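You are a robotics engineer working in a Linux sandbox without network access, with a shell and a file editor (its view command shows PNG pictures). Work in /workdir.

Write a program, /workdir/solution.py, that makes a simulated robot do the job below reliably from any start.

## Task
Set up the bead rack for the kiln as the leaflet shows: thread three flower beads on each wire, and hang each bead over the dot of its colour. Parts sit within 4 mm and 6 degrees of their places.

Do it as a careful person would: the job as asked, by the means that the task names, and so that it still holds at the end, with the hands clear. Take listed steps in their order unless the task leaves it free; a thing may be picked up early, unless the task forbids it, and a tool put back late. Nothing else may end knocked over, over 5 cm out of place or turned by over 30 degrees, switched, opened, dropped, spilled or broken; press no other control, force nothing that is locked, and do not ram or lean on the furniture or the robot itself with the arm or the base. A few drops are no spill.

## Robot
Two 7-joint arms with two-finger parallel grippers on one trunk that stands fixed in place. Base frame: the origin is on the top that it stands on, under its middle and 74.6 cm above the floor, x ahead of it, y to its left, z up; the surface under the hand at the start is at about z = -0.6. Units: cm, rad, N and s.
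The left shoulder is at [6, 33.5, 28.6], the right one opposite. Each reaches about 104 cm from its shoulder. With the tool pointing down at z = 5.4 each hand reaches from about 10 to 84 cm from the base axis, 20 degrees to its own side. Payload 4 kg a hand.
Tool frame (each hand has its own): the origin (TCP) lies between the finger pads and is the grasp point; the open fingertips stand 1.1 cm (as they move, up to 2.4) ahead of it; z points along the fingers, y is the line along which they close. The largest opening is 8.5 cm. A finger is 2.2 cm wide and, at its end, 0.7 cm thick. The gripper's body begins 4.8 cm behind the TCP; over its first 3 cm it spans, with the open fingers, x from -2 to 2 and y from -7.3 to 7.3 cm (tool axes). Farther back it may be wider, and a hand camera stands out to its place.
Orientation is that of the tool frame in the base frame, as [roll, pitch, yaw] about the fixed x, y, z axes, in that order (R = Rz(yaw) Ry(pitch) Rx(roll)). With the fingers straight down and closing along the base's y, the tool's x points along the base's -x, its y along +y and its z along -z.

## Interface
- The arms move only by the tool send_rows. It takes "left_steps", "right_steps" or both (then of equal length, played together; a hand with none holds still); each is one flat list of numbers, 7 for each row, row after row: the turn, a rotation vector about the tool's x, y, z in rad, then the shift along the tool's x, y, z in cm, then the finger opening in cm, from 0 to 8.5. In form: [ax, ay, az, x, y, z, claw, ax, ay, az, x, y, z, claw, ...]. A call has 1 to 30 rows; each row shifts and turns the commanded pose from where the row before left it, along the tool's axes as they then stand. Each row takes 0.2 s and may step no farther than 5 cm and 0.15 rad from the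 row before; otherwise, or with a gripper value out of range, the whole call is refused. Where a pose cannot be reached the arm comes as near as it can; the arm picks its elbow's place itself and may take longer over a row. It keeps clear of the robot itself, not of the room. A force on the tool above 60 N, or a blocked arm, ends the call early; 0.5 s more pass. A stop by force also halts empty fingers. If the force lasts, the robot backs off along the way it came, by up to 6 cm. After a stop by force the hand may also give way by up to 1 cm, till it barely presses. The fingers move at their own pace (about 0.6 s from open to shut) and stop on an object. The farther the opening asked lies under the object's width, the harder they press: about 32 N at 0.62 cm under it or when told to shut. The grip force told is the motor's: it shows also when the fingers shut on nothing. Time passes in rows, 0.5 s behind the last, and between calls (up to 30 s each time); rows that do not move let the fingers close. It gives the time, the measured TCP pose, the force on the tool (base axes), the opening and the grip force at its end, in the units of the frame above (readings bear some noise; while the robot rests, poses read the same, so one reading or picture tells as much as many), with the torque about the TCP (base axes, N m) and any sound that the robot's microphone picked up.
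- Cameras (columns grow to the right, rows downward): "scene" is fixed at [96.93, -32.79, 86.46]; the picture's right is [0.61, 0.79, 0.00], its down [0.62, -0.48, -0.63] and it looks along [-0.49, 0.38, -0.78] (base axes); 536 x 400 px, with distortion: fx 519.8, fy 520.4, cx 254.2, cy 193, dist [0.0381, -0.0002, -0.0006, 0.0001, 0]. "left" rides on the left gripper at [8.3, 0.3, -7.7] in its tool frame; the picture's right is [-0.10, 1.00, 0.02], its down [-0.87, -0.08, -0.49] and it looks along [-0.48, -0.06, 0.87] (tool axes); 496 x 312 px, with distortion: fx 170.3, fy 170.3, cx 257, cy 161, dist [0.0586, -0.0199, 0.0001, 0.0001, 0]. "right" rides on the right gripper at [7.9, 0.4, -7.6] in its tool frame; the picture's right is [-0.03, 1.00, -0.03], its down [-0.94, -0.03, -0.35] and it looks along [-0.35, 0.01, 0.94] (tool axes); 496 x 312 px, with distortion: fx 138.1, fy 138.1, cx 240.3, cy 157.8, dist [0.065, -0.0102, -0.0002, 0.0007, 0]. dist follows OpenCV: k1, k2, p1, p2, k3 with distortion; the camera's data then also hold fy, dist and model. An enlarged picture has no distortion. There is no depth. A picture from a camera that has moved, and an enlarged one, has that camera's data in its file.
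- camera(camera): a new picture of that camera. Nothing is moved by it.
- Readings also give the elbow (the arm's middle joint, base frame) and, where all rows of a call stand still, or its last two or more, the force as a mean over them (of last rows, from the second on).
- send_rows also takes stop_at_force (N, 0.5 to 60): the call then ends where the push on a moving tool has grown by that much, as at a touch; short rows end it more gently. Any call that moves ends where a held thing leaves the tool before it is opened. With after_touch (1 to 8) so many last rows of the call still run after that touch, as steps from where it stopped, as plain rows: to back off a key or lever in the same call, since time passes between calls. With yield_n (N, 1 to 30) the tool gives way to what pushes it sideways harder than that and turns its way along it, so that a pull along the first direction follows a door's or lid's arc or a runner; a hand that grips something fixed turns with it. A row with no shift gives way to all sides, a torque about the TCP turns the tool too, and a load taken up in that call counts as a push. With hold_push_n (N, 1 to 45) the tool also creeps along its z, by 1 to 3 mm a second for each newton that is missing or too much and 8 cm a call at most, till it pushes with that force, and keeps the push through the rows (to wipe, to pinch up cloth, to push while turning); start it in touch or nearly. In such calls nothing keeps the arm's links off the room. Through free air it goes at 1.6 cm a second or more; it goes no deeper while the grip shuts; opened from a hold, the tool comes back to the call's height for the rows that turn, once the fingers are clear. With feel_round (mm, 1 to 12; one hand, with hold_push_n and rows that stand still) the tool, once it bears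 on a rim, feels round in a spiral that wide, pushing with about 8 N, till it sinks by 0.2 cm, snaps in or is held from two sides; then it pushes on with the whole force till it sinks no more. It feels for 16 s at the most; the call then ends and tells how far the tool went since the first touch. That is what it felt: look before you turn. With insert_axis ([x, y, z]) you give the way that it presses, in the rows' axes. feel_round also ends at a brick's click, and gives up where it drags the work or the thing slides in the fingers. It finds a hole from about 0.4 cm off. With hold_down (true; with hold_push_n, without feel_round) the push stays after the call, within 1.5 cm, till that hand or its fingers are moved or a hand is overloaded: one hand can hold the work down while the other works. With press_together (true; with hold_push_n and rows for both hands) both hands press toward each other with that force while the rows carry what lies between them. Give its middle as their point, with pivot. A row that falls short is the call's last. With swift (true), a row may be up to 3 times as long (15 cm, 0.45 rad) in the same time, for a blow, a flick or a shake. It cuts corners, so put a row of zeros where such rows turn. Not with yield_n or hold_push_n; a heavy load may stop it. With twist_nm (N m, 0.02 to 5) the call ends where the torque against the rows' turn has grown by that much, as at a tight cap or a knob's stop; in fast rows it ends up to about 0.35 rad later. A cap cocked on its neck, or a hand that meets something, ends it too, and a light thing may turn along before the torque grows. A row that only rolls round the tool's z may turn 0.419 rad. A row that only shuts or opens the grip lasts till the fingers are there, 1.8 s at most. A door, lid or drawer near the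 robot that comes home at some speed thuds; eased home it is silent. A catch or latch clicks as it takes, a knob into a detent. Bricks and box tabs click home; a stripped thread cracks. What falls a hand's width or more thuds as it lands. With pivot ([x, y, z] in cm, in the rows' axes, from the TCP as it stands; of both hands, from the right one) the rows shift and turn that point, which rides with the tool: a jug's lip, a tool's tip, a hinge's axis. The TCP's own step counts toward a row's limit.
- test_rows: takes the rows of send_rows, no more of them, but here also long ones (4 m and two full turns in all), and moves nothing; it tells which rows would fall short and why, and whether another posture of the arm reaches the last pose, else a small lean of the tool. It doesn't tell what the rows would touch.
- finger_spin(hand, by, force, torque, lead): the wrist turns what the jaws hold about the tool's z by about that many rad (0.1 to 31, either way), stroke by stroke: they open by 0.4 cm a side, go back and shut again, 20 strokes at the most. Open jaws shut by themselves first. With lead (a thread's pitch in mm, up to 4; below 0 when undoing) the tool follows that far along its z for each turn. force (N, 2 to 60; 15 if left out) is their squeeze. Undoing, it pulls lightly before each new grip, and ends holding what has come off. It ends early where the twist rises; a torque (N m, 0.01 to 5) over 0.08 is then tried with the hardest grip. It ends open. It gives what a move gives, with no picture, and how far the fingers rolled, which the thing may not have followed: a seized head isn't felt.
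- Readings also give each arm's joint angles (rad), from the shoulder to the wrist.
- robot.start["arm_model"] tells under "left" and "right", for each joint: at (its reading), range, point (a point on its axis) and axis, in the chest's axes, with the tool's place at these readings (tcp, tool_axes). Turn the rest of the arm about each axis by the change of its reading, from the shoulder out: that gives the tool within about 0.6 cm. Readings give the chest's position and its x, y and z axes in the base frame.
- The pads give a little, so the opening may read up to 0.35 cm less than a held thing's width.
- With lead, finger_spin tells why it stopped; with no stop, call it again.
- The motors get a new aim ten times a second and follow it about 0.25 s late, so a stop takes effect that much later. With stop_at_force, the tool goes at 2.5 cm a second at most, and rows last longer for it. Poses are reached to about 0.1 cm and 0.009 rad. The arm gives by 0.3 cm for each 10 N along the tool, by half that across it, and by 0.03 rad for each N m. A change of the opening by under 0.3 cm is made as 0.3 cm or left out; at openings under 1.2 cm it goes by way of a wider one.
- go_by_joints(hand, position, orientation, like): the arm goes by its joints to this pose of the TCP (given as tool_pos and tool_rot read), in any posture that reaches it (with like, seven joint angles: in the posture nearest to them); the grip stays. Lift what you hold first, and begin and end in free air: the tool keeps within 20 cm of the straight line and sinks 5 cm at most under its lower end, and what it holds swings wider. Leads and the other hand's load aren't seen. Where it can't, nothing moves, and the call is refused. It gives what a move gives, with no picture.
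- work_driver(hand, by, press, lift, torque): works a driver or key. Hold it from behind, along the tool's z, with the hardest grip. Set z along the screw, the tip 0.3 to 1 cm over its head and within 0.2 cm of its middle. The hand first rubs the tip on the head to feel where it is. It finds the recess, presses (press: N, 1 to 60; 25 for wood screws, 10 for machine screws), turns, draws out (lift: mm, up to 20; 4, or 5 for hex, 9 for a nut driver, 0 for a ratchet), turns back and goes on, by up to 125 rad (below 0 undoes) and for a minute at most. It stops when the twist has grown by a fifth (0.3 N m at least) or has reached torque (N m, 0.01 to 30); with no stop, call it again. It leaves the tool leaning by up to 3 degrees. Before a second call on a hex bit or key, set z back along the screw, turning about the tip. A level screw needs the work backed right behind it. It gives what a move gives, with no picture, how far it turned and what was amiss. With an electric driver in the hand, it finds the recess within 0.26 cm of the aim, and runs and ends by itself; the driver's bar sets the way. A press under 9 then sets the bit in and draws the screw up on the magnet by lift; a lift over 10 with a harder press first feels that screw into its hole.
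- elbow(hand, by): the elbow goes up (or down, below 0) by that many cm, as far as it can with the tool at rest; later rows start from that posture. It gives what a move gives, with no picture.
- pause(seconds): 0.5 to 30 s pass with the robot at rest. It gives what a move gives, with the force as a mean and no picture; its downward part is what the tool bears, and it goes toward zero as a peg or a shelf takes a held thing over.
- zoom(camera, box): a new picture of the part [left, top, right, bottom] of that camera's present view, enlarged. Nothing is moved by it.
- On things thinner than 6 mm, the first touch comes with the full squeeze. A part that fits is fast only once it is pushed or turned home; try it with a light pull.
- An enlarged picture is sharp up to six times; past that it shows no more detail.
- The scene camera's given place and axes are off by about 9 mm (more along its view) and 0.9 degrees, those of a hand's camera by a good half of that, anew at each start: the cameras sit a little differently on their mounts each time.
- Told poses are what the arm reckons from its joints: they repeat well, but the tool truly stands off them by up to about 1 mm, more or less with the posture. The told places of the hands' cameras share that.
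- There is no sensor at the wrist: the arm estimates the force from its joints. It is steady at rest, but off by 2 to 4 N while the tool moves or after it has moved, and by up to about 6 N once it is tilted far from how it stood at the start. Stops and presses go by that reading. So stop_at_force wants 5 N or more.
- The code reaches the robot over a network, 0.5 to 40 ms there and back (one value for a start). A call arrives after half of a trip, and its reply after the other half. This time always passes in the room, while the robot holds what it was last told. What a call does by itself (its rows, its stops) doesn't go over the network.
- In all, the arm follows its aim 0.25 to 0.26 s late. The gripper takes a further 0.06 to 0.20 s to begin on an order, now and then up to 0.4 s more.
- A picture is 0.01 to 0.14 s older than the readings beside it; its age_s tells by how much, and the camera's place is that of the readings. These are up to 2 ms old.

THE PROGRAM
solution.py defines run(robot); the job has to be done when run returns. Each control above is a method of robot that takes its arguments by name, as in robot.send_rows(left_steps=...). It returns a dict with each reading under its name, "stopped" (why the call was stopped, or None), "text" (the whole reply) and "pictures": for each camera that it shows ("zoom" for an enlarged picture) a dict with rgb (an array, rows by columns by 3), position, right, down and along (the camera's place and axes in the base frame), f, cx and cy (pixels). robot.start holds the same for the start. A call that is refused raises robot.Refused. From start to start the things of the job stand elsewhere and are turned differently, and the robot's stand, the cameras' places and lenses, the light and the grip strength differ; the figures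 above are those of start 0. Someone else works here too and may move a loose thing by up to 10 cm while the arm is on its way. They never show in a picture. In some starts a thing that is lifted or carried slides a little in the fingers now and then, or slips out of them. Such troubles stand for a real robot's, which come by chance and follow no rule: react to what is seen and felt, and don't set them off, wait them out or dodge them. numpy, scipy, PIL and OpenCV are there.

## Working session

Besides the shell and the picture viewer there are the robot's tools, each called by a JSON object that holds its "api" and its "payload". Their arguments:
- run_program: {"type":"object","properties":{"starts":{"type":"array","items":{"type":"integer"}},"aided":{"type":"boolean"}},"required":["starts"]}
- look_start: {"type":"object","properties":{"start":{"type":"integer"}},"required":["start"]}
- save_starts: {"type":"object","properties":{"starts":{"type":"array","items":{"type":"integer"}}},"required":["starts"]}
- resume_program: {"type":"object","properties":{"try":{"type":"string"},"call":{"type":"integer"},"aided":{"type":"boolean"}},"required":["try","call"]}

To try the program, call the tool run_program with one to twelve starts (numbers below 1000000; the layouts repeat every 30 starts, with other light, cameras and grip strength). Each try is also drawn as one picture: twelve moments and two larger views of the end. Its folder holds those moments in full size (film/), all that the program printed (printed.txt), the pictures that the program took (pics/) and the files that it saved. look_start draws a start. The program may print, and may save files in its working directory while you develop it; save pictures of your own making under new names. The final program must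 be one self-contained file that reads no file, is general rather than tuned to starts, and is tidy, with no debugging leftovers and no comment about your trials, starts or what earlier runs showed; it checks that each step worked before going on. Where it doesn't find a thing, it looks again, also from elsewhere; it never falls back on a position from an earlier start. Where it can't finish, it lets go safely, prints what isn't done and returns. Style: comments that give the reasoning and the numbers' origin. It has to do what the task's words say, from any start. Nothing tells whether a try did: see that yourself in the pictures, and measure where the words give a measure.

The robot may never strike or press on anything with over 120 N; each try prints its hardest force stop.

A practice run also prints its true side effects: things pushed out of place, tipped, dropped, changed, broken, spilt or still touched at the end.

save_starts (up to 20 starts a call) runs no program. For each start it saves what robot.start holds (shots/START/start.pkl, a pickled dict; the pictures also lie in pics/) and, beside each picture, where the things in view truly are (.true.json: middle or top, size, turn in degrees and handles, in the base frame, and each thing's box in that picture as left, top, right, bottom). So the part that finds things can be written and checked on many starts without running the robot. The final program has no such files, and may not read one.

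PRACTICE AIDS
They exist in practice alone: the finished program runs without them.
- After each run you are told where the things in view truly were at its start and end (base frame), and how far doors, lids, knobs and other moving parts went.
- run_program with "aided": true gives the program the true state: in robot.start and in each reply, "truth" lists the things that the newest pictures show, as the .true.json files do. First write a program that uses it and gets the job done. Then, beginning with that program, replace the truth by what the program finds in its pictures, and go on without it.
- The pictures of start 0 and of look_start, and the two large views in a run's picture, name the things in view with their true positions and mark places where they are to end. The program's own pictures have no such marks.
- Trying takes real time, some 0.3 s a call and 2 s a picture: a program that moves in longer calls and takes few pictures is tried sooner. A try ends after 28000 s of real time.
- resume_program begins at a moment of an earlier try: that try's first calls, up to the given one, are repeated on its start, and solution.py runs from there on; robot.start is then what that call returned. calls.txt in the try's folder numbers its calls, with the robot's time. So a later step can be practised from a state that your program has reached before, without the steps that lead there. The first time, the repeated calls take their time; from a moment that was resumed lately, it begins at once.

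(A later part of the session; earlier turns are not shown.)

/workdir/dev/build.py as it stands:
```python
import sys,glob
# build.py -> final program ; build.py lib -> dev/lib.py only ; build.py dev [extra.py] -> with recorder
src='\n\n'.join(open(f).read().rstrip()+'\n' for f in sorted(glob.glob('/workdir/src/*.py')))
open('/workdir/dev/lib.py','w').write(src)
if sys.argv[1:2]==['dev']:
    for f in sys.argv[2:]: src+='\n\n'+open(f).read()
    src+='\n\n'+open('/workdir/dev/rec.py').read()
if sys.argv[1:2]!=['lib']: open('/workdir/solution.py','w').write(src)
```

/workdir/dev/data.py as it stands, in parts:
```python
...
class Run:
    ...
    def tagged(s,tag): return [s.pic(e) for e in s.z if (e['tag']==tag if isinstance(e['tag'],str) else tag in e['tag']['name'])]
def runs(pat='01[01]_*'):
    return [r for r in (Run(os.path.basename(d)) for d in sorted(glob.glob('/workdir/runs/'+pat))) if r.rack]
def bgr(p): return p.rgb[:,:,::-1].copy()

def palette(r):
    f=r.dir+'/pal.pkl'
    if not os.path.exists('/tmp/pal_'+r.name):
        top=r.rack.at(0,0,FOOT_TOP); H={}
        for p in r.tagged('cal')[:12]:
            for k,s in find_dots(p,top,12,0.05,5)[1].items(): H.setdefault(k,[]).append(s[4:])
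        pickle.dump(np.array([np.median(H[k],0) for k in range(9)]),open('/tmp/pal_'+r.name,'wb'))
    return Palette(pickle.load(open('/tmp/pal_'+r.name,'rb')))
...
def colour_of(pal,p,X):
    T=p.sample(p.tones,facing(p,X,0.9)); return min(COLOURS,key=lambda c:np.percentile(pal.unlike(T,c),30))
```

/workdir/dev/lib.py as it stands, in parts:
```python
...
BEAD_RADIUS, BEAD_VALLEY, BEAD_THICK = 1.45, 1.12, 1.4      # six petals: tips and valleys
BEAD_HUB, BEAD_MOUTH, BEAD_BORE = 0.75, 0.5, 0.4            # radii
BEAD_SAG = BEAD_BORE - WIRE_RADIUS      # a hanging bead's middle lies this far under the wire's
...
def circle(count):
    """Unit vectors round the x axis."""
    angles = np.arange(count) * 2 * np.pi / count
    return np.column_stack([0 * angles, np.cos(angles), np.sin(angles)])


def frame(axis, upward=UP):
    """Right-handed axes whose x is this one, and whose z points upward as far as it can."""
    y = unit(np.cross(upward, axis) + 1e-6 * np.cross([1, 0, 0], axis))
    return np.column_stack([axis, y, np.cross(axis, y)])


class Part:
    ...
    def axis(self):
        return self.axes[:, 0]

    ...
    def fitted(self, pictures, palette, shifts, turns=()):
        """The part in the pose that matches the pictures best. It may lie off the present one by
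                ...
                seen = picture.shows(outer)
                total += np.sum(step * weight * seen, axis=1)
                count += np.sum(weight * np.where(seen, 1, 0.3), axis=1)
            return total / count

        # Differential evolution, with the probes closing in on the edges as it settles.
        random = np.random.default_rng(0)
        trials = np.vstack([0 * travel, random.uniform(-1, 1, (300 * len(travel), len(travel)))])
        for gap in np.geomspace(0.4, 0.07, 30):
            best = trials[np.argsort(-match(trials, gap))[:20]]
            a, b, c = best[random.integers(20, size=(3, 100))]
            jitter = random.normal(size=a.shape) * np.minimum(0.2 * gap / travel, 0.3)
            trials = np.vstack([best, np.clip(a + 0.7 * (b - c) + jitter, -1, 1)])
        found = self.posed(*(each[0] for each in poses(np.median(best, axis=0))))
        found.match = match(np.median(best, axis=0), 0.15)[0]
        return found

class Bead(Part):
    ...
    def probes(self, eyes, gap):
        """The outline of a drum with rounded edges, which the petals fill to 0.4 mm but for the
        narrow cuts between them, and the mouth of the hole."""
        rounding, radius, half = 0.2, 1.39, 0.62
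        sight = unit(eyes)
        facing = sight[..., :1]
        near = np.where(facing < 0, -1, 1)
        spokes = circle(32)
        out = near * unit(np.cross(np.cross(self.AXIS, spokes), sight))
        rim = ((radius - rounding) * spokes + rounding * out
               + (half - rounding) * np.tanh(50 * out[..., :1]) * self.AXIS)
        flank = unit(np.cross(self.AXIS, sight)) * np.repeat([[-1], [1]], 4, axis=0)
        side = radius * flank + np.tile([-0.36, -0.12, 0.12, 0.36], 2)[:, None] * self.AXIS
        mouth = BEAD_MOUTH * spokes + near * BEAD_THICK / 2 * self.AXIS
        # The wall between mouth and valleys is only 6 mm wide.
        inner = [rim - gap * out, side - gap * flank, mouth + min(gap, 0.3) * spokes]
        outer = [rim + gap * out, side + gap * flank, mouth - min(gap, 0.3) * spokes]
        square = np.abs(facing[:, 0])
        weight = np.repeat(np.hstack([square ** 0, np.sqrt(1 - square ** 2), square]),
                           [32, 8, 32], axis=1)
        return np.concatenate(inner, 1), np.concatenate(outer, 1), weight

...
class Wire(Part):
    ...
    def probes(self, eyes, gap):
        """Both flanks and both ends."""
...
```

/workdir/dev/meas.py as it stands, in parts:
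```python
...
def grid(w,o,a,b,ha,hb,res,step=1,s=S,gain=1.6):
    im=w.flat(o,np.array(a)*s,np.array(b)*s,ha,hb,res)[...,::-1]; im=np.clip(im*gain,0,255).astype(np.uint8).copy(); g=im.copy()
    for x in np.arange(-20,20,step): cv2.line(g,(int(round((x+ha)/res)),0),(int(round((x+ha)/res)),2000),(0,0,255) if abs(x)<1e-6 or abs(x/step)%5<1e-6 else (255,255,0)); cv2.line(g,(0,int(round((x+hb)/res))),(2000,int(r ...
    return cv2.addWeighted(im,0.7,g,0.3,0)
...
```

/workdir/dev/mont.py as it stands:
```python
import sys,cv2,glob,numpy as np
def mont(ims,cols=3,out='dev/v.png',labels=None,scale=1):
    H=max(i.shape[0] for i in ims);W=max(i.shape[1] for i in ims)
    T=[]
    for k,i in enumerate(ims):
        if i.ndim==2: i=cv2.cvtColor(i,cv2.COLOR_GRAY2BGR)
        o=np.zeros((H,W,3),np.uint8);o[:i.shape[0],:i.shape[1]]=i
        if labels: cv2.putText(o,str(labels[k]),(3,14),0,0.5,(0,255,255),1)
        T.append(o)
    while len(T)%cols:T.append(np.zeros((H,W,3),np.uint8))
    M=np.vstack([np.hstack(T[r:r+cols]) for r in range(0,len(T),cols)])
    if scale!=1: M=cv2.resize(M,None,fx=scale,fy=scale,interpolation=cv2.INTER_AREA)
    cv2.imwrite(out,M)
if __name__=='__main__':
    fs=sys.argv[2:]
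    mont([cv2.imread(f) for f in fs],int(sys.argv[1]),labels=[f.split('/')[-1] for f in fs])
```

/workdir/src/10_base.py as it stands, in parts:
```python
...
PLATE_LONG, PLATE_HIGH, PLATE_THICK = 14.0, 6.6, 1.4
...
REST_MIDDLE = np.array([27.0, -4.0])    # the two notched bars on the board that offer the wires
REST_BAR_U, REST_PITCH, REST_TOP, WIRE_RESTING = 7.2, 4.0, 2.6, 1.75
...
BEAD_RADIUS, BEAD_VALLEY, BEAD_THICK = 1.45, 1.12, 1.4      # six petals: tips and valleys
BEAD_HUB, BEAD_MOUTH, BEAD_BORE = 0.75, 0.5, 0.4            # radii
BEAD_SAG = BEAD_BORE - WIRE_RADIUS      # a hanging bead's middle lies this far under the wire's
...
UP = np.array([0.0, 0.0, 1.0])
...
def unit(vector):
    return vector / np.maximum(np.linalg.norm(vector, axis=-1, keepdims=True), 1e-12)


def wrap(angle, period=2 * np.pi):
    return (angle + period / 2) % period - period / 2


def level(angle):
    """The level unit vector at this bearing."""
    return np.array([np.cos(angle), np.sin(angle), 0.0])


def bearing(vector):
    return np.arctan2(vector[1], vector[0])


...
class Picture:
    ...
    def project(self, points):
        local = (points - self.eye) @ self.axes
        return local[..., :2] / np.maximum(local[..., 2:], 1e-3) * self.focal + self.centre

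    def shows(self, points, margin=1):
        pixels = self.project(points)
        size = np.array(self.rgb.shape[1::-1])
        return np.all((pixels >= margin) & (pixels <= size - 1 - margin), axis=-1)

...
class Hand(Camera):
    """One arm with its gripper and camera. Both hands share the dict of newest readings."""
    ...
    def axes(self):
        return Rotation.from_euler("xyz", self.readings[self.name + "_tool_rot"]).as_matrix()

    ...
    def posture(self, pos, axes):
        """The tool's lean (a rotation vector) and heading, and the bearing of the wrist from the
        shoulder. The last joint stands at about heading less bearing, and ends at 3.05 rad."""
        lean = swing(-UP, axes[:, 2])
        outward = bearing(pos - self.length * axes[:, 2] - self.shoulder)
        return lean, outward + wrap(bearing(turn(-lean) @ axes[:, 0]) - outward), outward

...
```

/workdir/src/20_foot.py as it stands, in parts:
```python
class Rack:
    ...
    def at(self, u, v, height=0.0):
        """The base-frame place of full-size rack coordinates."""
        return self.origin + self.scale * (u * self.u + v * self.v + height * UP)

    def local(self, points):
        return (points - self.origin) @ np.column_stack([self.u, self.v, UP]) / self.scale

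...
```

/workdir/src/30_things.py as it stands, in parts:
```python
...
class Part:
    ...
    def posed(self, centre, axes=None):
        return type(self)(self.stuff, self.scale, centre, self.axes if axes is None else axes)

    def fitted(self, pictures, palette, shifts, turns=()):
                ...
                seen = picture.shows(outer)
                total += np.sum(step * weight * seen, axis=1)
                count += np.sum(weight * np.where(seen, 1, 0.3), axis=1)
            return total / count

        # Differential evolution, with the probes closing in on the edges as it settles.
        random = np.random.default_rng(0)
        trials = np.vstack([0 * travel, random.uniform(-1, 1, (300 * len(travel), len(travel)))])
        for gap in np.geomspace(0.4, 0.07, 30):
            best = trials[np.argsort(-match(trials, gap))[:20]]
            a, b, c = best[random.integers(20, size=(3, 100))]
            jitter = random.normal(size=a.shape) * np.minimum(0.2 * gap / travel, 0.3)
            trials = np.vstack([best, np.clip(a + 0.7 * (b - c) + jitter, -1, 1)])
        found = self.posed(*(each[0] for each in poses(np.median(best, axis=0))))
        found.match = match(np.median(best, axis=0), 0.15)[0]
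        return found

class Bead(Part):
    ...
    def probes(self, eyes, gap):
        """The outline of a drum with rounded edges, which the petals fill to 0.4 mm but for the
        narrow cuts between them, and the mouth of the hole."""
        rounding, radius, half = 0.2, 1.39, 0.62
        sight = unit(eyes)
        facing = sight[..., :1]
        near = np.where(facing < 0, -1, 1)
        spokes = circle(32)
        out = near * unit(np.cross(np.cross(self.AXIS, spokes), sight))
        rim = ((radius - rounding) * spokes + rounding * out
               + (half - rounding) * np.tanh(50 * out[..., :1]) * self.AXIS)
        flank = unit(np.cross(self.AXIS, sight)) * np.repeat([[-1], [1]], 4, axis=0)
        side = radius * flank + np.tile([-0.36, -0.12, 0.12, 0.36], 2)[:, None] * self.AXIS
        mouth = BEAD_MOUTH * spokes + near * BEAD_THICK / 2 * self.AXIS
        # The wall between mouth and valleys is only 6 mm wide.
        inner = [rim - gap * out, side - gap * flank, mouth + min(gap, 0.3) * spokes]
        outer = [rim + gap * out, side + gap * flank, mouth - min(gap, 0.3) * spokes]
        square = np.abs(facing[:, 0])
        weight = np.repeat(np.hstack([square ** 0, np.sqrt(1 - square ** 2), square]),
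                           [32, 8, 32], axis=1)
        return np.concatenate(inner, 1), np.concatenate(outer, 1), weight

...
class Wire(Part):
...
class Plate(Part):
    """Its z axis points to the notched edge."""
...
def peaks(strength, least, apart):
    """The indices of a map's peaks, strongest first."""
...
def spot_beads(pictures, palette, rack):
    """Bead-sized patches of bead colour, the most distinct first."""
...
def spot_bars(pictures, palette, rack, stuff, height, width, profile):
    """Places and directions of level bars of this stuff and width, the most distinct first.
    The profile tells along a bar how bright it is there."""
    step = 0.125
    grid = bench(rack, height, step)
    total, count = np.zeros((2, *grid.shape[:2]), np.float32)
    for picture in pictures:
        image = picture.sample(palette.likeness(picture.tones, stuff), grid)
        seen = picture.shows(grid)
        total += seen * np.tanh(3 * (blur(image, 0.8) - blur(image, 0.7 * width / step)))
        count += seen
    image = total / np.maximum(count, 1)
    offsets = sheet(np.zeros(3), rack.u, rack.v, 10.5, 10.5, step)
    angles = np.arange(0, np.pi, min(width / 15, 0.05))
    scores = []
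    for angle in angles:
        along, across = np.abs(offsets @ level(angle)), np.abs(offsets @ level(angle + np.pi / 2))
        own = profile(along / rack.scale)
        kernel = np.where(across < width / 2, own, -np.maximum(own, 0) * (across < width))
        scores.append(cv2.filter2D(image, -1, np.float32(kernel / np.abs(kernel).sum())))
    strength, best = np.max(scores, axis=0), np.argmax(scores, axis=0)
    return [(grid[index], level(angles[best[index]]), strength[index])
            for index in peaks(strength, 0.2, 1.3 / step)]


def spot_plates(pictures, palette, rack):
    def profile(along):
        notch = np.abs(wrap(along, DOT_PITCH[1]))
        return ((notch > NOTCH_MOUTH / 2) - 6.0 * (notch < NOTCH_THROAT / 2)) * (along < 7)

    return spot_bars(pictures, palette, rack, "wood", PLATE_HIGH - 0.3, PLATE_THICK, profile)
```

```bash
cd /workdir && cat >> dev/data.py <<'E'
def overlay(p,part,im=None,col=(0,255,0),k=1):
    im=cv2.resize(bgr(p),None,fx=k,fy=k) if im is None else im
    a,b,w=part.probes(((p.eye-part.centre)@part.axes/part.scale)[None,None],0.001)
    for q in p.project(part.at(a.reshape(-1,3))): cv2.circle(im,tuple(np.clip(((q+.5)*k-.5)*16,-1e5,1e5).astype(int).tolist()),14,col,-1,cv2.LINE_AA,4)
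    return im
def beadcases():
    for r in runs():
        pal=palette(r); ps=r.tagged('flower')
        for X in sorted({tuple(p.e['tag']['centre']) for p in ps}):
            pp=[p for p in ps if tuple(p.e['tag']['centre'])==X]; yield r,pal,pp,pp[0].e['tag'],np.array(X),colour_of(pal,pp[0],np.array(X))
E
cat > dev/t.py <<'E'
import sys,time; sys.path.insert(0,'dev')
from data import *
ims=[]
for r,pal,pp,t,X,c in list(beadcases())[3::14]:
    f=Bead(c,r.rack.scale,X,frame(UP)).fitted(pp[:1],pal,np.eye(3)[:2]*.5)
    for p in pp: ims.append(overlay(p,f,k=2)[100:520,280:720])
mont(ims[:12],4)
E
python3 dev/t.py
```

```text
(no output)
```

View /workdir/dev/v.png

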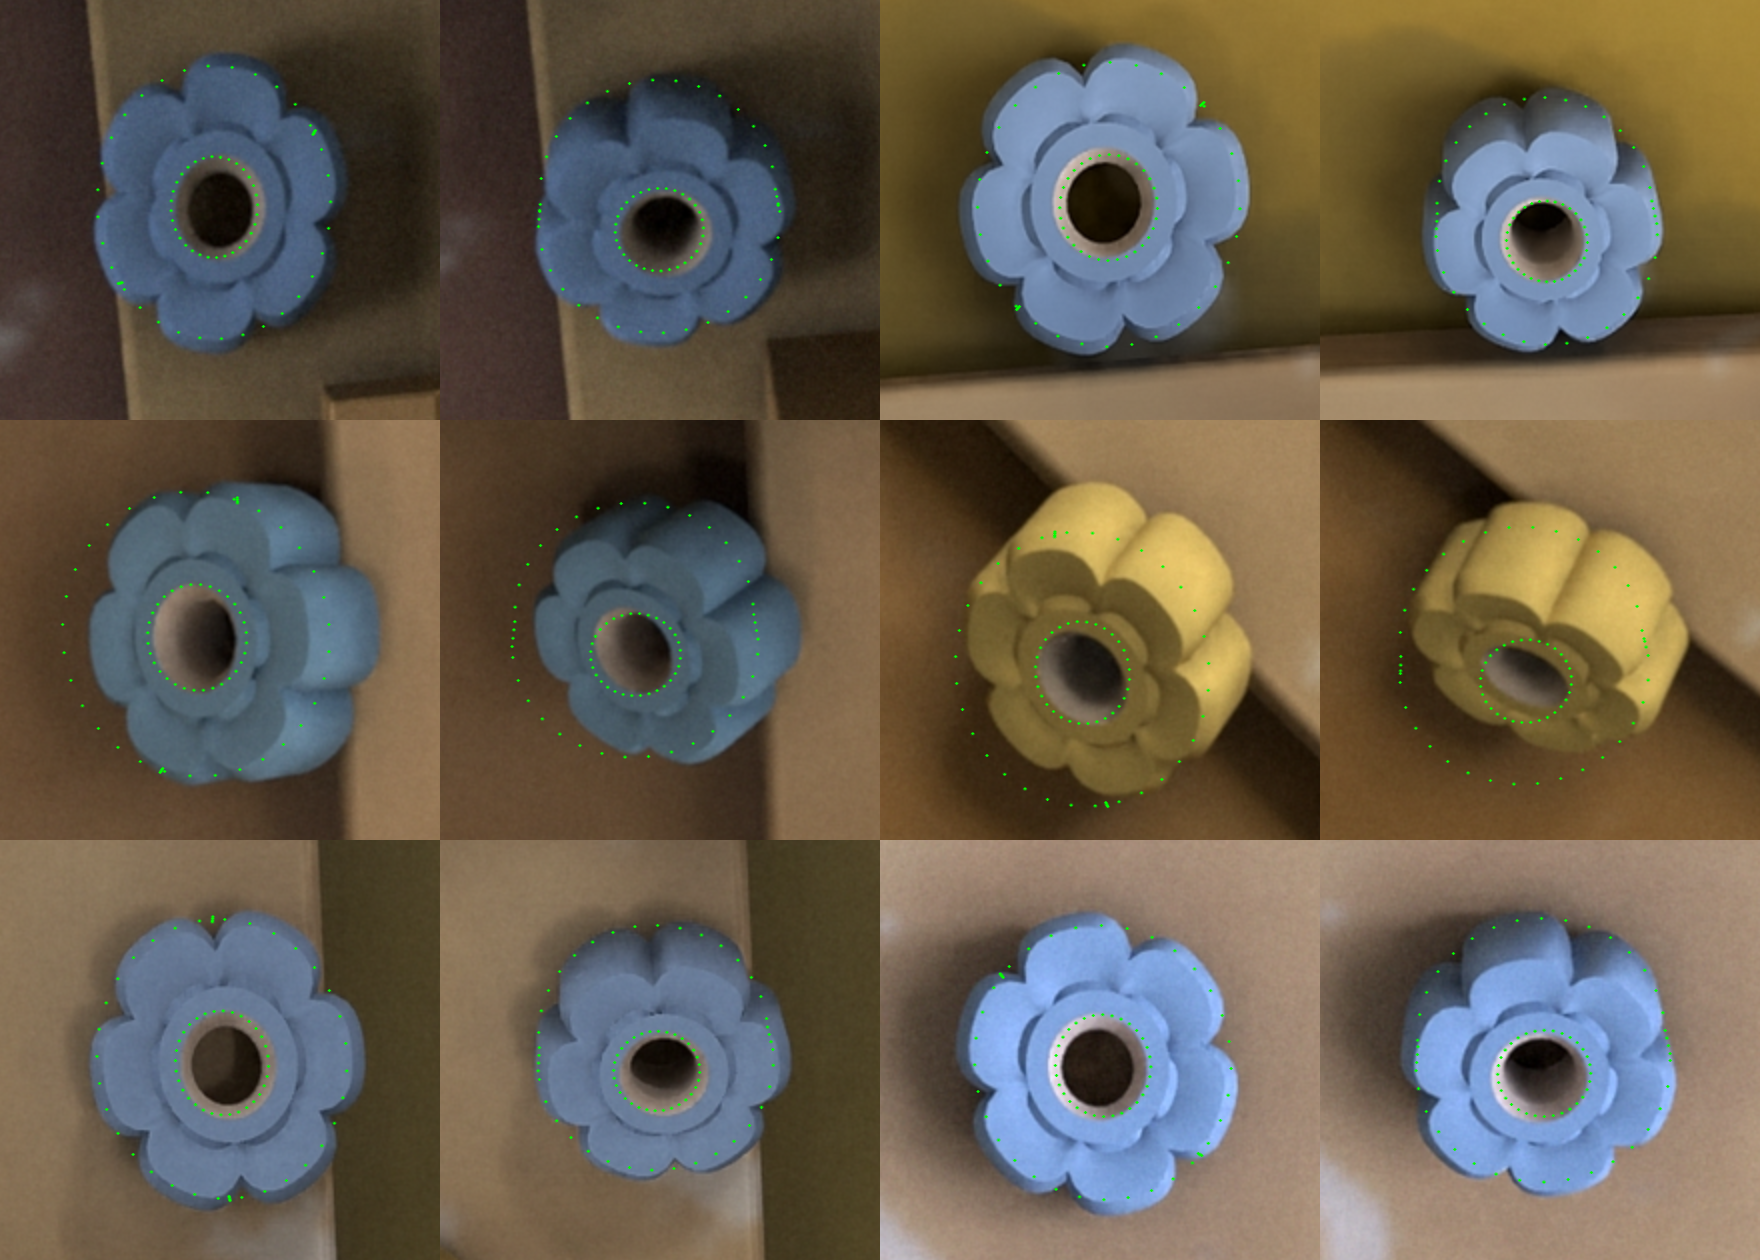

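```bash
cd /workdir && cat > dev/t2.py <<'E'
import sys,time; sys.path.insert(0,'dev')
from data import *
src=open('dev/lib.py').read()
C=list(beadcases()); C=[c for k,c in enumerate(C) if k%2==0 or c[3]['tilt']]
for m,rd,ra,ha,gp in [(.54,.2,1.42,.62,.07),(.54,.35,1.42,.66,.07),(.54,.35,1.42,.66,.04),(.54,.35,1.42,.6,.04),(.54,.5,1.42,.7,.04),(.56,.35,1.42,.66,.04),(.54,.35,1.45,.66,.04),(.54,.35,1.42,.66,.025)]:
    ns={}; exec(src.replace('0.75, 0.5, 0.4','0.75, %g, 0.4'%m).replace('0.2, 1.39, 0.62','%g,%g,%g'%(rd,ra,ha)).replace('0.4, 0.07, 30','0.4,%g,30'%gp),ns); E=[]
    for r,pal,pp,t,X,c in C:
        g=X+[.3,-.2,0]; g[2]=r.rack.origin[2]+0.1
        f=ns['Bead'](c,r.rack.scale,g,frame(UP)).fitted(pp,pal,np.eye(3)*[1,1,1.1],np.eye(3)[:2]*1.6)
        E.append([*(f.centre-X),abs(np.degrees(np.arccos(abs(f.axis[2])))-t['tilt']),f.match])
    print(m,rd,ra,ha,gp,np.round(np.mean(E,0),2),np.round(np.std(E,0),2),np.round(np.abs(E).max(0),2))
E
python3 dev/t2.py
```

```text
0.54 0.2 1.42 0.62 0.07 [-0.07 -0.    0.04  4.94  0.96] [0.06 0.08 0.12 3.18 0.04] [ 0.22  0.2   0.39 14.89  1.  ]
0.54 0.35 1.42 0.66 0.07 [-0.07  0.    0.07  5.19  0.97] [0.05 0.08 0.12 2.87 0.04] [ 0.2   0.2   0.32 15.16  1.  ]
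0.54 0.35 1.42 0.66 0.04 [-0.07  0.    0.05  5.93  0.96] [0.06 0.08 0.11 2.83 0.04] [ 0.22  0.19  0.36 10.93  1.  ]
0.54 0.35 1.42 0.6 0.04 [-0.07  0.    0.07  6.98  0.96] [0.07 0.09 0.13 2.72 0.04] [ 0.22  0.18  0.69 12.03  1.  ]
0.54 0.5 1.42 0.7 0.04 [-0.07  0.    0.07  6.81  0.96] [0.06 0.09 0.11 2.9  0.04] [ 0.19  0.21  0.35 11.25  1.  ]
0.56 0.35 1.42 0.66 0.04 [-0.08 -0.01  0.03  6.11  0.96] [0.06 0.09 0.12 3.01 0.04] [ 0.24  0.23  0.37 11.8   1.  ]
0.54 0.35 1.45 0.66 0.04 [-0.06  0.    0.02  4.69  0.95] [0.06 0.09 0.12 2.41 0.04] [ 0.21  0.18  0.32 11.25  1.  ]
0.54 0.35 1.42 0.66 0.025 [-0.08 -0.    0.03  6.37  0.96] [0.07 0.09 0.11 2.73 0.04] [ 0.24  0.2   0.38 11.    1.  ]
```

```bash
cd /workdir && sed -i 's/BEAD_HUB, BEAD_MOUTH, BEAD_BORE = 0.75, 0.5, 0.4            # radii/BEAD_MOUTH, BEAD_BORE = 0.54, 0.4       # radii/' src/10_base.py && sed -i 's/rounding, radius, half = 0.2, 1.39, 0.62/rounding, radius, half = 0.35, BEAD_RADIUS, 0.66/; s/np.geomspace(0.4, 0.07, 30)/np.geomspace(0.4, 0.05, 30)/' src/30_things.py && python3 dev/build.py lib && cat > dev/t2.py <<'E'
import sys,time; sys.path.insert(0,'dev')
from data import *
for r in runs():
    pal=palette(r); rk=r.rack; T=r.start['truth']; B=np.array([t['centre'] for t in T if 'flower' in t['name']]); P=[t for t in T if 'plate' in t['name']]
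    for tag in('survey','scene'):
        ps=r.tagged(tag); t0=time.time(); bs=spot_beads(ps,pal,rk); t1=time.time()
        D=np.linalg.norm(np.array([b.centre[:2] for b in bs])[:,None]-B[:,:2],axis=2)
        print(r.name[9:],tag,'%.1fs'%(t1-t0),'hit',(D.min(0)<1.5).sum(),'min %.2f'%min(b.match for b,d in zip(bs,D.min(1)) if d<1.5),'maxd %.1f'%D.min(0)[D.min(0)<1.5].max(),'false',[(b.stuff[0],*np.round(rk.local(b.centre)[:2]).astype(int).tolist(),round(float(b.match),2)) for b,d in zip(bs,D.min(1)) if d>1.5][:4],sum(D.min(1)>1.5),'miss',np.round(rk.local(B[D.min(0)>1.5])[:,:2]).tolist() if tag=='survey' else '')
    ps=r.tagged('survey'); t0=time.time(); c=spot_plates(ps,pal,rk)
    print('    plates %.1fs'%(time.time()-t0),[(round(float(s),2),round(float(min(np.linalg.norm(p[:2]-t['centre'][:2]) for t in P)),1)) for p,a,s in c[:5]])
E
python3 dev/t2.py
```

```text
0 survey 1.7s hit 9 min 0.65 maxd 0.6 false [('p', -48, 9, 0.11), ('p', -32, 22, 0.11)] 2 miss []
0 scene 1.3s hit 9 min 0.65 maxd 1.2 false [('p', -42, -13, 0.13), ('p', 0, -16, 0.12), ('p', 31, -14, 0.12), ('p', 26, 23, 0.11)] 5 miss 
    plates 1.7s [(0.82, 0.0), (0.68, 0.0), (0.59, 4.6), (0.57, 4.6), (0.52, 4.2)]
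2 survey 1.6s hit 9 min 0.61 maxd 0.6 false [('y', -47, -2, 0.2), ('y', 43, -12, 0.15), ('y', -25, -14, 0.15), ('y', 10, -14, 0.15)] 11 miss []
2 scene 1.3s hit 9 min 0.67 maxd 1.1 false [('y', -14, -17, 0.16), ('y', -7, -13, 0.16), ('y', -19, -20, 0.13), ('y', 10, -13, 0.11)] 9 miss 
    plates 1.5s [(0.84, 0.1), (0.62, 0.2), (0.57, 4.6), (0.53, 5.0), (0.5, 4.7)]
7 survey 1.2s hit 8 min 0.44 maxd 1.0 false [] 0 miss [[-37.0, -8.0]]
7 scene 1.2s hit 9 min 0.31 maxd 1.3 false [('b', 8, 26, 0.23)] 1 miss 
    plates 1.3s [(0.79, 0.0), (0.66, 0.1), (0.65, 4.8), (0.52, 4.9), (0.49, 4.1)]
12 survey 1.5s hit 9 min 0.65 maxd 0.5 false [] 0 miss []
12 scene 1.2s hit 9 min 0.56 maxd 1.5 false [] 0 miss 
    plates 1.4s [(0.81, 0.1), (0.79, 0.3), (0.58, 4.8), (0.55, 4.8), (0.51, 5.0)]
13 survey 1.5s hit 9 min 0.48 maxd 0.5 false [('y', 22, -11, 0.43), ('y', 9, -21, 0.29), ('y', 17, -11, 0.21), ('y', 17, 2, 0.14)] 6 miss []
13 scene 1.1s hit 8 min 0.46 maxd 1.2 false [] 0 miss 
    plates 1.4s [(0.86, 0.2), (0.85, 0.1), (0.65, 4.9), (0.62, 5.2), (0.59, 4.5)]
16 survey 1.3s hit 8 min 0.60 maxd 0.6 false [] 0 miss [[43.0, 18.0]]
16 scene 1.0s hit 8 min 0.63 maxd 0.7 false [] 0 miss 
    plates 1.3s [(0.83, 0.1), (0.71, 0.2), (0.56, 5.3), (0.54, 4.4), (0.51, 4.6)]
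18 survey 1.5s hit 9 min 0.58 maxd 0.8 false [('y', -26, -13, 0.25), ('y', -34, -19, 0.14), ('y', -31, -13, 0.13), ('y', -36, -14, 0.12)] 6 miss []
18 scene 1.0s hit 7 min 0.66 maxd 1.3 false [('y', 18, -16, 0.46), ('y', -42, -7, 0.39), ('y', 40, -13, 0.21)] 3 miss 
    plates 1.3s [(0.78, 0.1), (0.75, 0.1), (0.57, 4.7), (0.56, 4.7), (0.52, 4.9)]
19 survey 1.5s hit 9 min 0.64 maxd 0.5 false [('y', 5, -19, 0.18)] 1 miss []
19 scene 1.1s hit 9 min 0.60 maxd 0.7 false [] 0 miss 
    plates 1.4s [(0.86, 0.2), (0.8, 0.1), (0.58, 4.5), (0.52, 4.4), (0.48, 4.6)]
22 survey 1.5s hit 9 min 0.65 maxd 0.7 false [] 0 miss []
22 scene 1.1s hit 7 min 0.55 maxd 1.4 false [] 0 miss 
    plates 1.3s [(0.8, 0.1), (0.6, 0.1), (0.5, 4.7), (0.5, 4.5), (0.5, 4.6)]
23 survey 1.5s hit 9 min 0.61 maxd 0.5 false [] 0 miss []
23 scene 1.0s hit 9 min 0.57 maxd 1.0 false [('p', -43, -1, 0.11)] 1 miss 
    plates 1.3s [(0.82, 0.3), (0.8, 0.2), (0.58, 4.9), (0.57, 4.4), (0.55, 4.5)]
25 survey 1.5s hit 9 min 0.67 maxd 0.6 false [] 0 miss []
25 scene 1.1s hit 9 min 0.72 maxd 0.8 false [] 0 miss 
    plates 1.3s [(0.8, 0.1), (0.69, 0.1), (0.6, 4.9), (0.52, 4.9), (0.51, 5.0)]
28 survey 1.4s hit 9 min 0.65 maxd 0.7 false [('p', 21, -21, 0.28), ('y', 24, -20, 0.17)] 2 miss []
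28 scene 1.0s hit 8 min 0.70 maxd 0.6 false [] 0 miss 
    plates 1.3s [(0.84, 0.2), (0.78, 0.2), (0.52, 4.6), (0.51, 4.6), (0.47, 4.9)]
```

```bash
cd /workdir && python3 - <<'E'
s=open('src/30_things.py').read()
s=s.replace('''    return [(grid[index], level(angles[best[index]]), strength[index])
            for index in peaks(strength, 0.2, 1.3 / step)]
''','''    bars = []
    for index in peaks(strength, 0.3, 1.3 / step):
        # A bar also matches itself when shifted lengthwise.
        if all(np.any(np.abs((grid[index] - place) @ axes)[:2] > [13, 1.3]) for place, axes in bars):
            bars.append((grid[index], frame(level(angles[best[index]]))))
    return bars[:6]
''')
s=s.replace('''    return spot_bars(pictures, palette, rack, "wood", PLATE_HIGH - 0.3, PLATE_THICK, profile)''','''    bars = spot_bars(pictures, palette, rack, "wood", PLATE_HIGH, PLATE_THICK, profile)
    down = UP * PLATE_HIGH / 2 * rack.scale
    return [Plate("wood", rack.scale, top - down, axes) for top, axes in bars]''')
s=s.replace("Places and directions of level bars","Places and axes of level bars")
open('src/30_things.py','w').write(s)
E
python3 dev/build.py lib && cat > dev/t2.py <<'E'
import sys,time; sys.path.insert(0,'dev')
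from data import *
XY=np.eye(3)[:2]
for r in runs():
    pal=palette(r); rk=r.rack; T=r.start['truth']; P=[t for t in T if 'plate' in t['name']]; W=[t for t in T if 'wire' in t['name']]
    ps=r.tagged('survey'); c=[p.fitted([q for q in ps if q.shows(p.centre)],pal,XY*.6,[UP*.08]) for p in spot_plates(ps,pal,rk)]
    o=r.name[9:]+' '+' '.join('%.2f'%p.match for p in c)
    for p in c[:2]:
        t=min(P,key=lambda t:np.linalg.norm(p.centre-t['centre'])); pp=[q for q in r.tagged('plate') if q.e['tag']['centre']==t['centre']]
        fs=[p]+[p.fitted([q],pal,XY*.8,[UP*.1]) for q in pp]
        o+=' |'+' '.join('(%.2f %.2f %.1f m%.2f)'%(*((f.centre-t['centre'])@p.axes)[:2],np.degrees(wrap(bearing(f.axis)-np.radians(t['yaw']+90),np.pi)),f.match) for f in fs)
    print(o); o='    w'
    for k in(-1,0,1):
        w=Wire('steel',rk.scale,rk.at(REST_MIDDLE[0],REST_MIDDLE[1]+4*k,WIRE_RESTING),frame(rk.u)); t=min(W,key=lambda t:np.linalg.norm(w.centre-t['centre']))
        f=w.fitted(r.tagged('wires'),pal,[rk.u*2.5,rk.v*.8,UP*.4],[UP*.06]); g=w.posed(w.centre+rk.v*2).fitted(r.tagged('wires'),pal,[rk.u*2.5,rk.v*.8,UP*.4],[UP*.06])
        o+=' %s %s m%.2f/%.2f'%(np.round(rk.local(f.centre)-rk.local(np.array(t['centre'])),2),np.round(rk.local(f.centre),2),f.match,g.match)
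    print(o)
E
python3 dev/t2.py
```

```text
0 0.95 0.95 0.55 0.59 0.48 0.49 |(-0.03 0.01 -0.3 m0.95) (0.02 -0.05 -0.3 m1.00) (0.01 -0.01 -0.2 m1.00) |(-0.06 -0.00 0.0 m0.95) (-0.02 -0.03 -0.0 m1.00) (-0.01 -0.01 0.1 m1.00)
    w [ 0.04  0.13 -0.01] [26.96 -7.86  1.71] m0.78/0.08 [0.12 0.16 0.03] [27.02 -3.83  1.75] m0.79/0.08 [0.05 0.17 0.09] [27.04  0.18  1.81] m0.79/0.09
2 0.92 0.94 0.53 0.52 0.39 0.39 |(-0.01 -0.00 0.3 m0.92) (-0.05 0.03 0.4 m1.00) (-0.04 -0.03 0.2 m0.96) |(-0.12 -0.02 -0.4 m0.94) (-0.14 0.03 -0.1 m0.98) (-0.10 -0.05 -0.2 m0.97)
    w [ 0.07 -0.1  -0.02] [27.01 -7.93  1.72] m0.95/0.05 [ 0.12 -0.05 -0.01] [27.02 -3.92  1.74] m0.92/0.09 [0.07 0.07 0.01] [27.    0.1   1.76] m0.91/0.10
7 0.95 0.97 0.52 0.39 0.47 0.45 |(0.05 -0.00 -0.4 m0.95) (0.06 0.03 -0.3 m1.00) (0.07 -0.01 -0.2 m0.97) |(0.04 -0.05 -0.5 m0.97) (0.06 -0.00 -0.3 m0.99) (0.02 -0.03 -0.5 m0.96)
    w [-0.07 -0.08 -0.08] [26.93 -8.04  1.71] m0.96/0.04 [-0.08 -0.04 -0.08] [26.92 -4.02  1.72] m0.96/0.06 [-0.15 -0.09 -0.09] [26.93 -0.    1.71] m0.96/0.07
12 0.93 0.87 0.43 0.45 0.52 0.45 |(-0.14 0.03 0.3 m0.93) (-0.15 0.03 0.3 m1.00) (-0.10 0.00 0.4 m1.00) |(-0.04 0.07 -0.0 m0.87) (-0.04 0.05 -0.3 m1.00) (-0.03 0.05 0.0 m1.00)
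    w [-0.08 -0.16 -0.07] [26.95 -7.99  1.76] m0.97/0.05 [-0.02 -0.16 -0.08] [26.58 -3.98  1.75] m0.99/0.07 [-0.05 -0.09 -0.08] [26.94  0.05  1.76] m0.98/0.06
13 0.94 0.95 0.37 0.39 0.38 0.43 |(0.06 0.01 -0.3 m0.94) (0.07 -0.04 -0.4 m1.00) (0.08 0.00 -0.5 m1.00) |(-0.00 -0.05 0.1 m0.95) (0.00 -0.03 0.2 m1.00) (-0.04 -0.07 0.1 m1.00)
    w [-0.05 -0.17 -0.25] [26.93 -8.05  1.54] m0.89/0.07 [-0.15  0.08  0.11] [26.82 -3.79  1.9 ] m0.75/0.13 [-0.03  0.02 -0.31] [26.93  0.06  1.48] m0.82/0.18
16 0.93 0.95 0.47 0.50 0.36 0.43 |(-0.02 -0.05 0.3 m0.93) (0.00 -0.01 0.4 m0.96) (-0.01 -0.04 0.4 m0.94) |(-0.02 -0.10 -0.0 m0.95) (-0.02 -0.04 0.5 m0.95) (-0.05 -0.05 0.4 m0.96)
    w [ 0.01 -0.09  0.11] [27.02 -8.08  1.85] m0.97/0.08 [ 0.01 -0.03  0.07] [27.   -4.07  1.8 ] m0.95/0.06 [ 0.04 -0.13  0.04] [27.02 -0.07  1.78] m0.95/0.09
18 0.94 0.94 0.41 0.27 0.54 0.50 |(-0.02 -0.05 -0.1 m0.94) (0.00 -0.06 -0.2 m1.00) (-0.02 -0.04 -0.3 m1.00) |(-0.02 -0.09 -0.3 m0.94) (0.02 -0.08 -0.2 m1.00) (-0.00 -0.07 -0.4 m1.00)
    w [ 0.04 -0.09 -0.  ] [26.93 -8.01  1.79] m0.87/0.04 [-0.04 -0.09  0.02] [26.91 -3.98  1.82] m0.93/0.06 [ 0.01 -0.02  0.05] [26.92  0.03  1.84] m0.94/0.08
19 0.95 0.97 0.39 0.48 0.54 0.39 |(0.03 0.04 -0.2 m0.95) (0.05 0.03 -0.2 m1.00) (0.06 0.08 -0.2 m0.99) |(0.05 0.10 -0.5 m0.97) (0.11 0.08 -0.3 m1.00) (0.07 0.10 -0.5 m0.98)
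    w [-0.    0.02 -0.08] [27.   -7.93  1.72] m0.89/0.05 [-0.04  0.06 -0.06] [26.99 -3.9   1.74] m0.87/0.07 [ 0.02  0.09 -0.05] [26.98  0.13  1.75] m0.89/0.09
22 0.91 0.81 0.51 0.45 0.45 0.45 |(-0.09 -0.01 -0.2 m0.91) (-0.03 -0.03 -0.0 m1.00) (-0.05 -0.00 -0.4 m0.94) |(-0.06 0.04 0.3 m0.81) (-0.07 0.01 0.5 m1.00) (-0.07 0.04 0.3 m0.99)
    w [-0.01 -0.15 -0.06] [26.94 -8.11  1.76] m0.91/0.05 [-0.03 -0.13 -0.27] [26.96 -4.08  1.55] m0.95/0.09 [ 0.01 -0.13 -0.07] [26.95 -0.07  1.75] m0.91/0.11
23 0.91 0.91 0.51 0.50 0.49 0.57 |(-0.00 0.08 0.4 m0.91) (-0.01 0.02 0.1 m0.97) (0.02 0.04 0.1 m0.96) |(-0.05 0.07 0.3 m0.91) (-0.05 0.05 0.1 m0.91) (-0.08 0.05 -0.0 m0.97)
    w [-0.07 -0.15 -0.19] [26.91 -8.06  1.66] m0.91/0.07 [-0.04 -0.06 -0.09] [26.89 -4.02  1.75] m0.87/0.19 [-0.08  0.   -0.06] [ 2.69e+01 -1.00e-02  1.78e+00] m0.84/0.18
25 0.95 0.98 0.40 0.54 0.55 0.53 |(-0.05 0.03 -0.3 m0.95) (-0.05 0.04 -0.2 m1.00) (-0.06 0.04 -0.2 m0.96) |(0.01 -0.00 -0.4 m0.98) (0.05 0.01 -0.2 m0.99) (0.01 -0.02 -0.3 m0.98)
    w [ 0.04 -0.06 -0.07] [26.99 -8.    1.75] m0.95/0.04 [ 0.06  0.01 -0.05] [26.99 -3.98  1.78] m0.96/0.06 [ 0.08 -0.03 -0.05] [26.98  0.03  1.78] m0.96/0.10
28 0.92 0.92 0.38 0.44 0.48 0.42 |(0.12 -0.05 0.4 m0.92) (0.12 0.00 0.3 m1.00) (0.10 -0.00 0.1 m0.96) |(0.10 -0.03 -0.6 m0.92) (0.14 -0.07 -0.3 m1.00) (0.07 0.02 -0.7 m0.97)
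    w [-0.12 -0.23 -0.13] [26.92 -8.07  1.61] m0.95/0.08 [-0.09 -0.18 -0.19] [26.92 -4.04  1.55] m0.93/0.13 [-0.09 -0.13 -0.22] [2.689e+01 1.000e-02 1.520e+00] m0.90/0.07
```

```bash
cd /workdir; cat > dev/t2.py <<'E'
import sys,time; sys.path.insert(0,'dev')
from data import *
class Fake: pass
D={'left':[],'right':[]}
for r in runs():
    f=Fake(); f.start=r.start
    for n in D:
        rd=dict(r.start); h=Hand(f,n,rd)
        for e in r.log:
            if n+'_steps' not in e['kw'] or e['call']!='send_rows': continue
            rd.update(e); line=unit(h.pos-h.length*h.axes[:,2]-h.shoulder); up=unit(UP-line[2]*line); side=np.cross(up,line)
            el=np.array(e[n+'_elbow'])-h.shoulder; _,hd,out=h.posture(h.pos,h.axes)
            D[n].append([np.arctan2(el@side,el@up),hd-out,out,np.linalg.norm((h.pos-h.shoulder)[:2]),el[1]*h.side,len(e['kw'][n+'_steps'])//7,*e[n+'_joint angles']])
        if r.name.endswith('12'): print(n,h.roll_sense,h.upper_arm,h.forearm,h.length); print(np.round(np.array(D[n][-24:]),1).tolist())
ims=[]
for n in D:
    A=np.array(D[n]); im=np.full((400,600,3),255,np.uint8); cv2.line(im,(300,0),(300,400),0); cv2.line(im,(0,200),(600,200),0)
    for a in A: cv2.circle(im,(int(300+a[1]*100),int(200-a[0]*250)),2,(int(np.clip(128+a[2]*128,0,255)),0,int(np.clip((a[3]-20)*5,0,255))),-1)
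    ims.append(im); X=np.c_[A[:,1],A[:,2],np.ones(len(A))]; c=np.linalg.lstsq(X,A[:,0],rcond=None)[0]; print(n,c,(X@c-A[:,0]).std(),'max out',A[:,4].max(),'q min/max',A[:,6:].min(0),A[:,6:].max(0))
mont(ims,2,labels=list(D))
E
python3 dev/t2.py
```

```text
left -1.0 42.07906011307762 31.44287200622742 30.950016155084636
[[-0.2, 0.0, -0.0, 43.7, -4.7, 22.0, 0.3, 0.4, 0.4, 1.7, -0.2, 1.1, 0.2], [0.1, -1.2, -0.7, 53.8, -14.5, 14.0, 0.6, 0.6, -0.2, 1.3, 0.1, 1.2, 1.2], [0.1, -1.3, -0.6, 59.6, -16.4, 3.0, 0.5, 0.9, -0.2, 1.2, 0.1, 1.1, 1.2], [-0.1, 0.2, -0.9, 51.7, -22.2, 9.0, 1.0, 0.7, 0.2, 1.6, -0.1, 0.9, -0.0], [-0.1, -0.2, -0.6, 51.8, -16.2, 4.0, 0.6, 0.7, 0.1, 1.5, -0.1, 0.9, 0.3], [-0.4, 1.4, -0.8, 59.1, -28.3, 10.0, 1.1, 0.9, 0.5, 1.2, -0.4, 1.1, -1.1], [-0.3, 1.3, -0.8, 51.7, -24.1, 2.0, 1.0, 0.7, 0.5, 1.6, -0.4, 1.0, -1.0], [-0.3, 1.3, -0.7, 54.0, -27.0, 3.0, 1.0, 0.9, 0.5, 1.5, -0.5, 0.9, -0.9], [-0.3, 1.3, -0.7, 54.2, -27.2, 17.0, 1.0, 0.9, 0.5, 1.5, -0.5, 0.9, -0.9], [-0.3, 1.3, -0.7, 54.0, -23.9, 3.0, 1.0, 0.7, 0.5, 1.4, -0.4, 1.1, -1.0], [-0.5, 2.2, -0.7, 56.5, -26.7, 7.0, 1.1, 0.8, 0.8, 1.2, -0.5, 1.3, -1.9], [-0.4, 1.9, -0.4, 46.5, -17.8, 5.0, 0.9, 0.6, 0.8, 1.6, -0.4, 1.1, -1.5], [-0.4, 1.4, 0.1, 44.5, -9.2, 5.0, 0.4, 0.5, 0.8, 1.7, -0.4, 1.1, -1.0], [-0.5, 1.7, -0.2, 50.0, -16.1, 4.0, 0.6, 0.7, 0.7, 1.6, -0.5, 1.1, -1.3], [-0.5, 1.5, -0.0, 49.5, -12.2, 2.0, 0.5, 0.7, 0.8, 1.6, -0.5, 1.1, -1.1], [-0.6, 1.8, -0.3, 62.9, -19.1, 5.0, 0.6, 1.0, 0.7, 1.0, -0.6, 1.3, -1.5], [-0.6, 1.7, -0.2, 61.2, -15.5, 2.0, 0.5, 0.9, 0.7, 1.1, -0.6, 1.3, -1.3], [-0.6, 2.1, -0.6, 58.2, -25.4, 6.0, 0.9, 0.9, 0.7, 1.3, -0.6, 1.2, -1.7], [-0.5, 1.9, -0.4, 54.5, -21.7, 2.0, 0.8, 0.8, 0.7, 1.4, -0.6, 1.1, -1.5], [-0.4, 2.2, -0.6, 37.2, -18.6, 5.0, 1.2, 0.5, 0.8, 2.0, -0.5, 0.8, -1.6],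 [-0.3, 1.9, -0.4, 33.4, -14.6, 2.0, 1.1, 0.4, 0.9, 2.1, -0.4, 0.8, -1.4], [-0.1, 0.2, -0.3, 33.6, -7.7, 11.0, 0.7, 0.3, 0.5, 2.1, -0.2, 0.8, -0.0], [-0.2, 0.2, -0.2, 41.3, -9.9, 2.0, 0.6, 0.4, 0.5, 1.9, -0.3, 0.9, 0.1], [-0.2, 0.0, -0.1, 43.9, -7.4, 2.0, 0.4, 0.4, 0.5, 1.7, -0.2, 1.1, 0.2]]
right 1.0 42.08434388225626 31.444492363528468 30.95004038769578
[[-0.0, 0.2, 0.5, 48.7, -11.2, 4.0, 0.5, 0.6, -0.0, 1.6, 0.0, 0.9, 0.2], [0.2, -1.4, 0.8, 55.6, -23.8, 10.0, 0.9, 0.8, 0.3, 1.4, -0.3, 1.0, -1.1], [0.2, -1.3, 0.7, 48.4, -19.8, 2.0, 0.9, 0.6, 0.4, 1.7, -0.3, 0.9, -1.1], [0.2, -1.3, 0.7, 50.7, -21.6, 2.0, 0.8, 0.7, 0.3, 1.6, -0.3, 0.8, -1.0], [0.2, -1.3, 0.7, 50.7, -22.4, 29.0, 0.8, 0.8, 0.3, 1.6, -0.3, 0.8, -1.0], [0.2, -1.3, 0.7, 50.7, -19.3, 3.0, 0.9, 0.6, 0.4, 1.6, -0.2, 1.0, -1.1], [0.4, -2.3, 0.7, 53.1, -21.9, 7.0, 1.0, 0.7, 0.6, 1.4, -0.4, 1.2, -1.9], [0.3, -1.9, 0.3, 42.7, -12.5, 5.0, 0.7, 0.4, 0.7, 1.8, -0.3, 1.0, -1.5], [0.3, -1.4, -0.2, 41.3, -4.6, 5.0, 0.3, 0.4, 0.7, 1.8, -0.3, 1.0, -1.0], [0.3, -1.6, -0.0, 34.8, -7.4, 3.0, 0.5, 0.4, 0.7, 2.1, -0.3, 0.8, -1.2], [0.3, -1.3, -0.3, 35.8, -3.3, 2.0, 0.2, 0.4, 0.7, 2.1, -0.4, 0.8, -0.9], [0.1, -1.6, 0.0, 25.6, -4.6, 4.0, 0.6, 0.2, 0.7, 2.4, -0.2, 0.6, -1.4], [0.2, -1.3, -0.3, 26.6, -2.9, 2.0, 0.3, 0.2, 0.8, 2.3, -0.3, 0.7, -0.9], [0.2, -2.0, 0.4, 27.1, -7.6, 5.0, 0.9, 0.2, 0.7, 2.3, -0.2, 0.7, -1.7], [0.1, -1.6, 0.0, 24.9, -4.6, 3.0, 0.6, 0.2, 0.7, 2.4, -0.2, 0.6, -1.4], [0.3, -2.0, 0.4, 39.7, -13.3, 5.0, 0.8, 0.4, 0.6, 1.9, -0.3, 0.9, -1.6], [0.3, -1.8, 0.2, 37.3, -10.3, 2.0, 0.7, 0.4, 0.7, 2.0, -0.3, 0.9, -1.5], [0.3, -2.2, 0.6, 40.5, -15.4, 4.0, 1.0, 0.4, 0.6, 1.9, -0.3, 0.9, -1.8], [0.2, -2.0, 0.4, 36.8, -12.3, 2.0, 0.9, 0.4, 0.6, 2.0, -0.3, 0.8, -1.7], [0.4, -2.0, 0.3, 61.4, -18.2, 6.0, 0.6, 0.9, 0.6, 1.1, -0.4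, 1.3, -1.7], [0.4, -1.8, 0.2, 58.7, -13.7, 2.0, 0.5, 0.8, 0.6, 1.2, -0.4, 1.2, -1.5], [0.3, -1.5, -0.1, 49.5, -5.1, 5.0, 0.2, 0.7, 0.6, 1.6, -0.4, 1.0, -1.1], [0.4, -1.3, -0.3, 51.1, -0.7, 3.0, 0.0, 0.7, 0.6, 1.5, -0.4, 1.0, -1.0], [0.1, 0.0, -0.0, 40.8, -1.3, 11.0, 0.1, 0.4, 0.2, 1.8, -0.1, 1.0, 0.1]]
left [-0.18331754 -0.13608708 -0.05234431] 0.1843991632727054 max out 9.61 q min/max [-1.525 -0.264 -1.311  0.468 -0.691  0.609 -2.258] [1.445 1.173 0.998 2.484 0.674 1.581 1.381]
right [-0.17159141 -0.05268992 -0.09544087] 0.2659584080393132 max out 12.319999999999993 q min/max [-0.398 -0.026 -1.312  0.417 -0.562  0.623 -2.272] [1.253 1.218 0.899 2.517 1.058 1.7   2.114]
```

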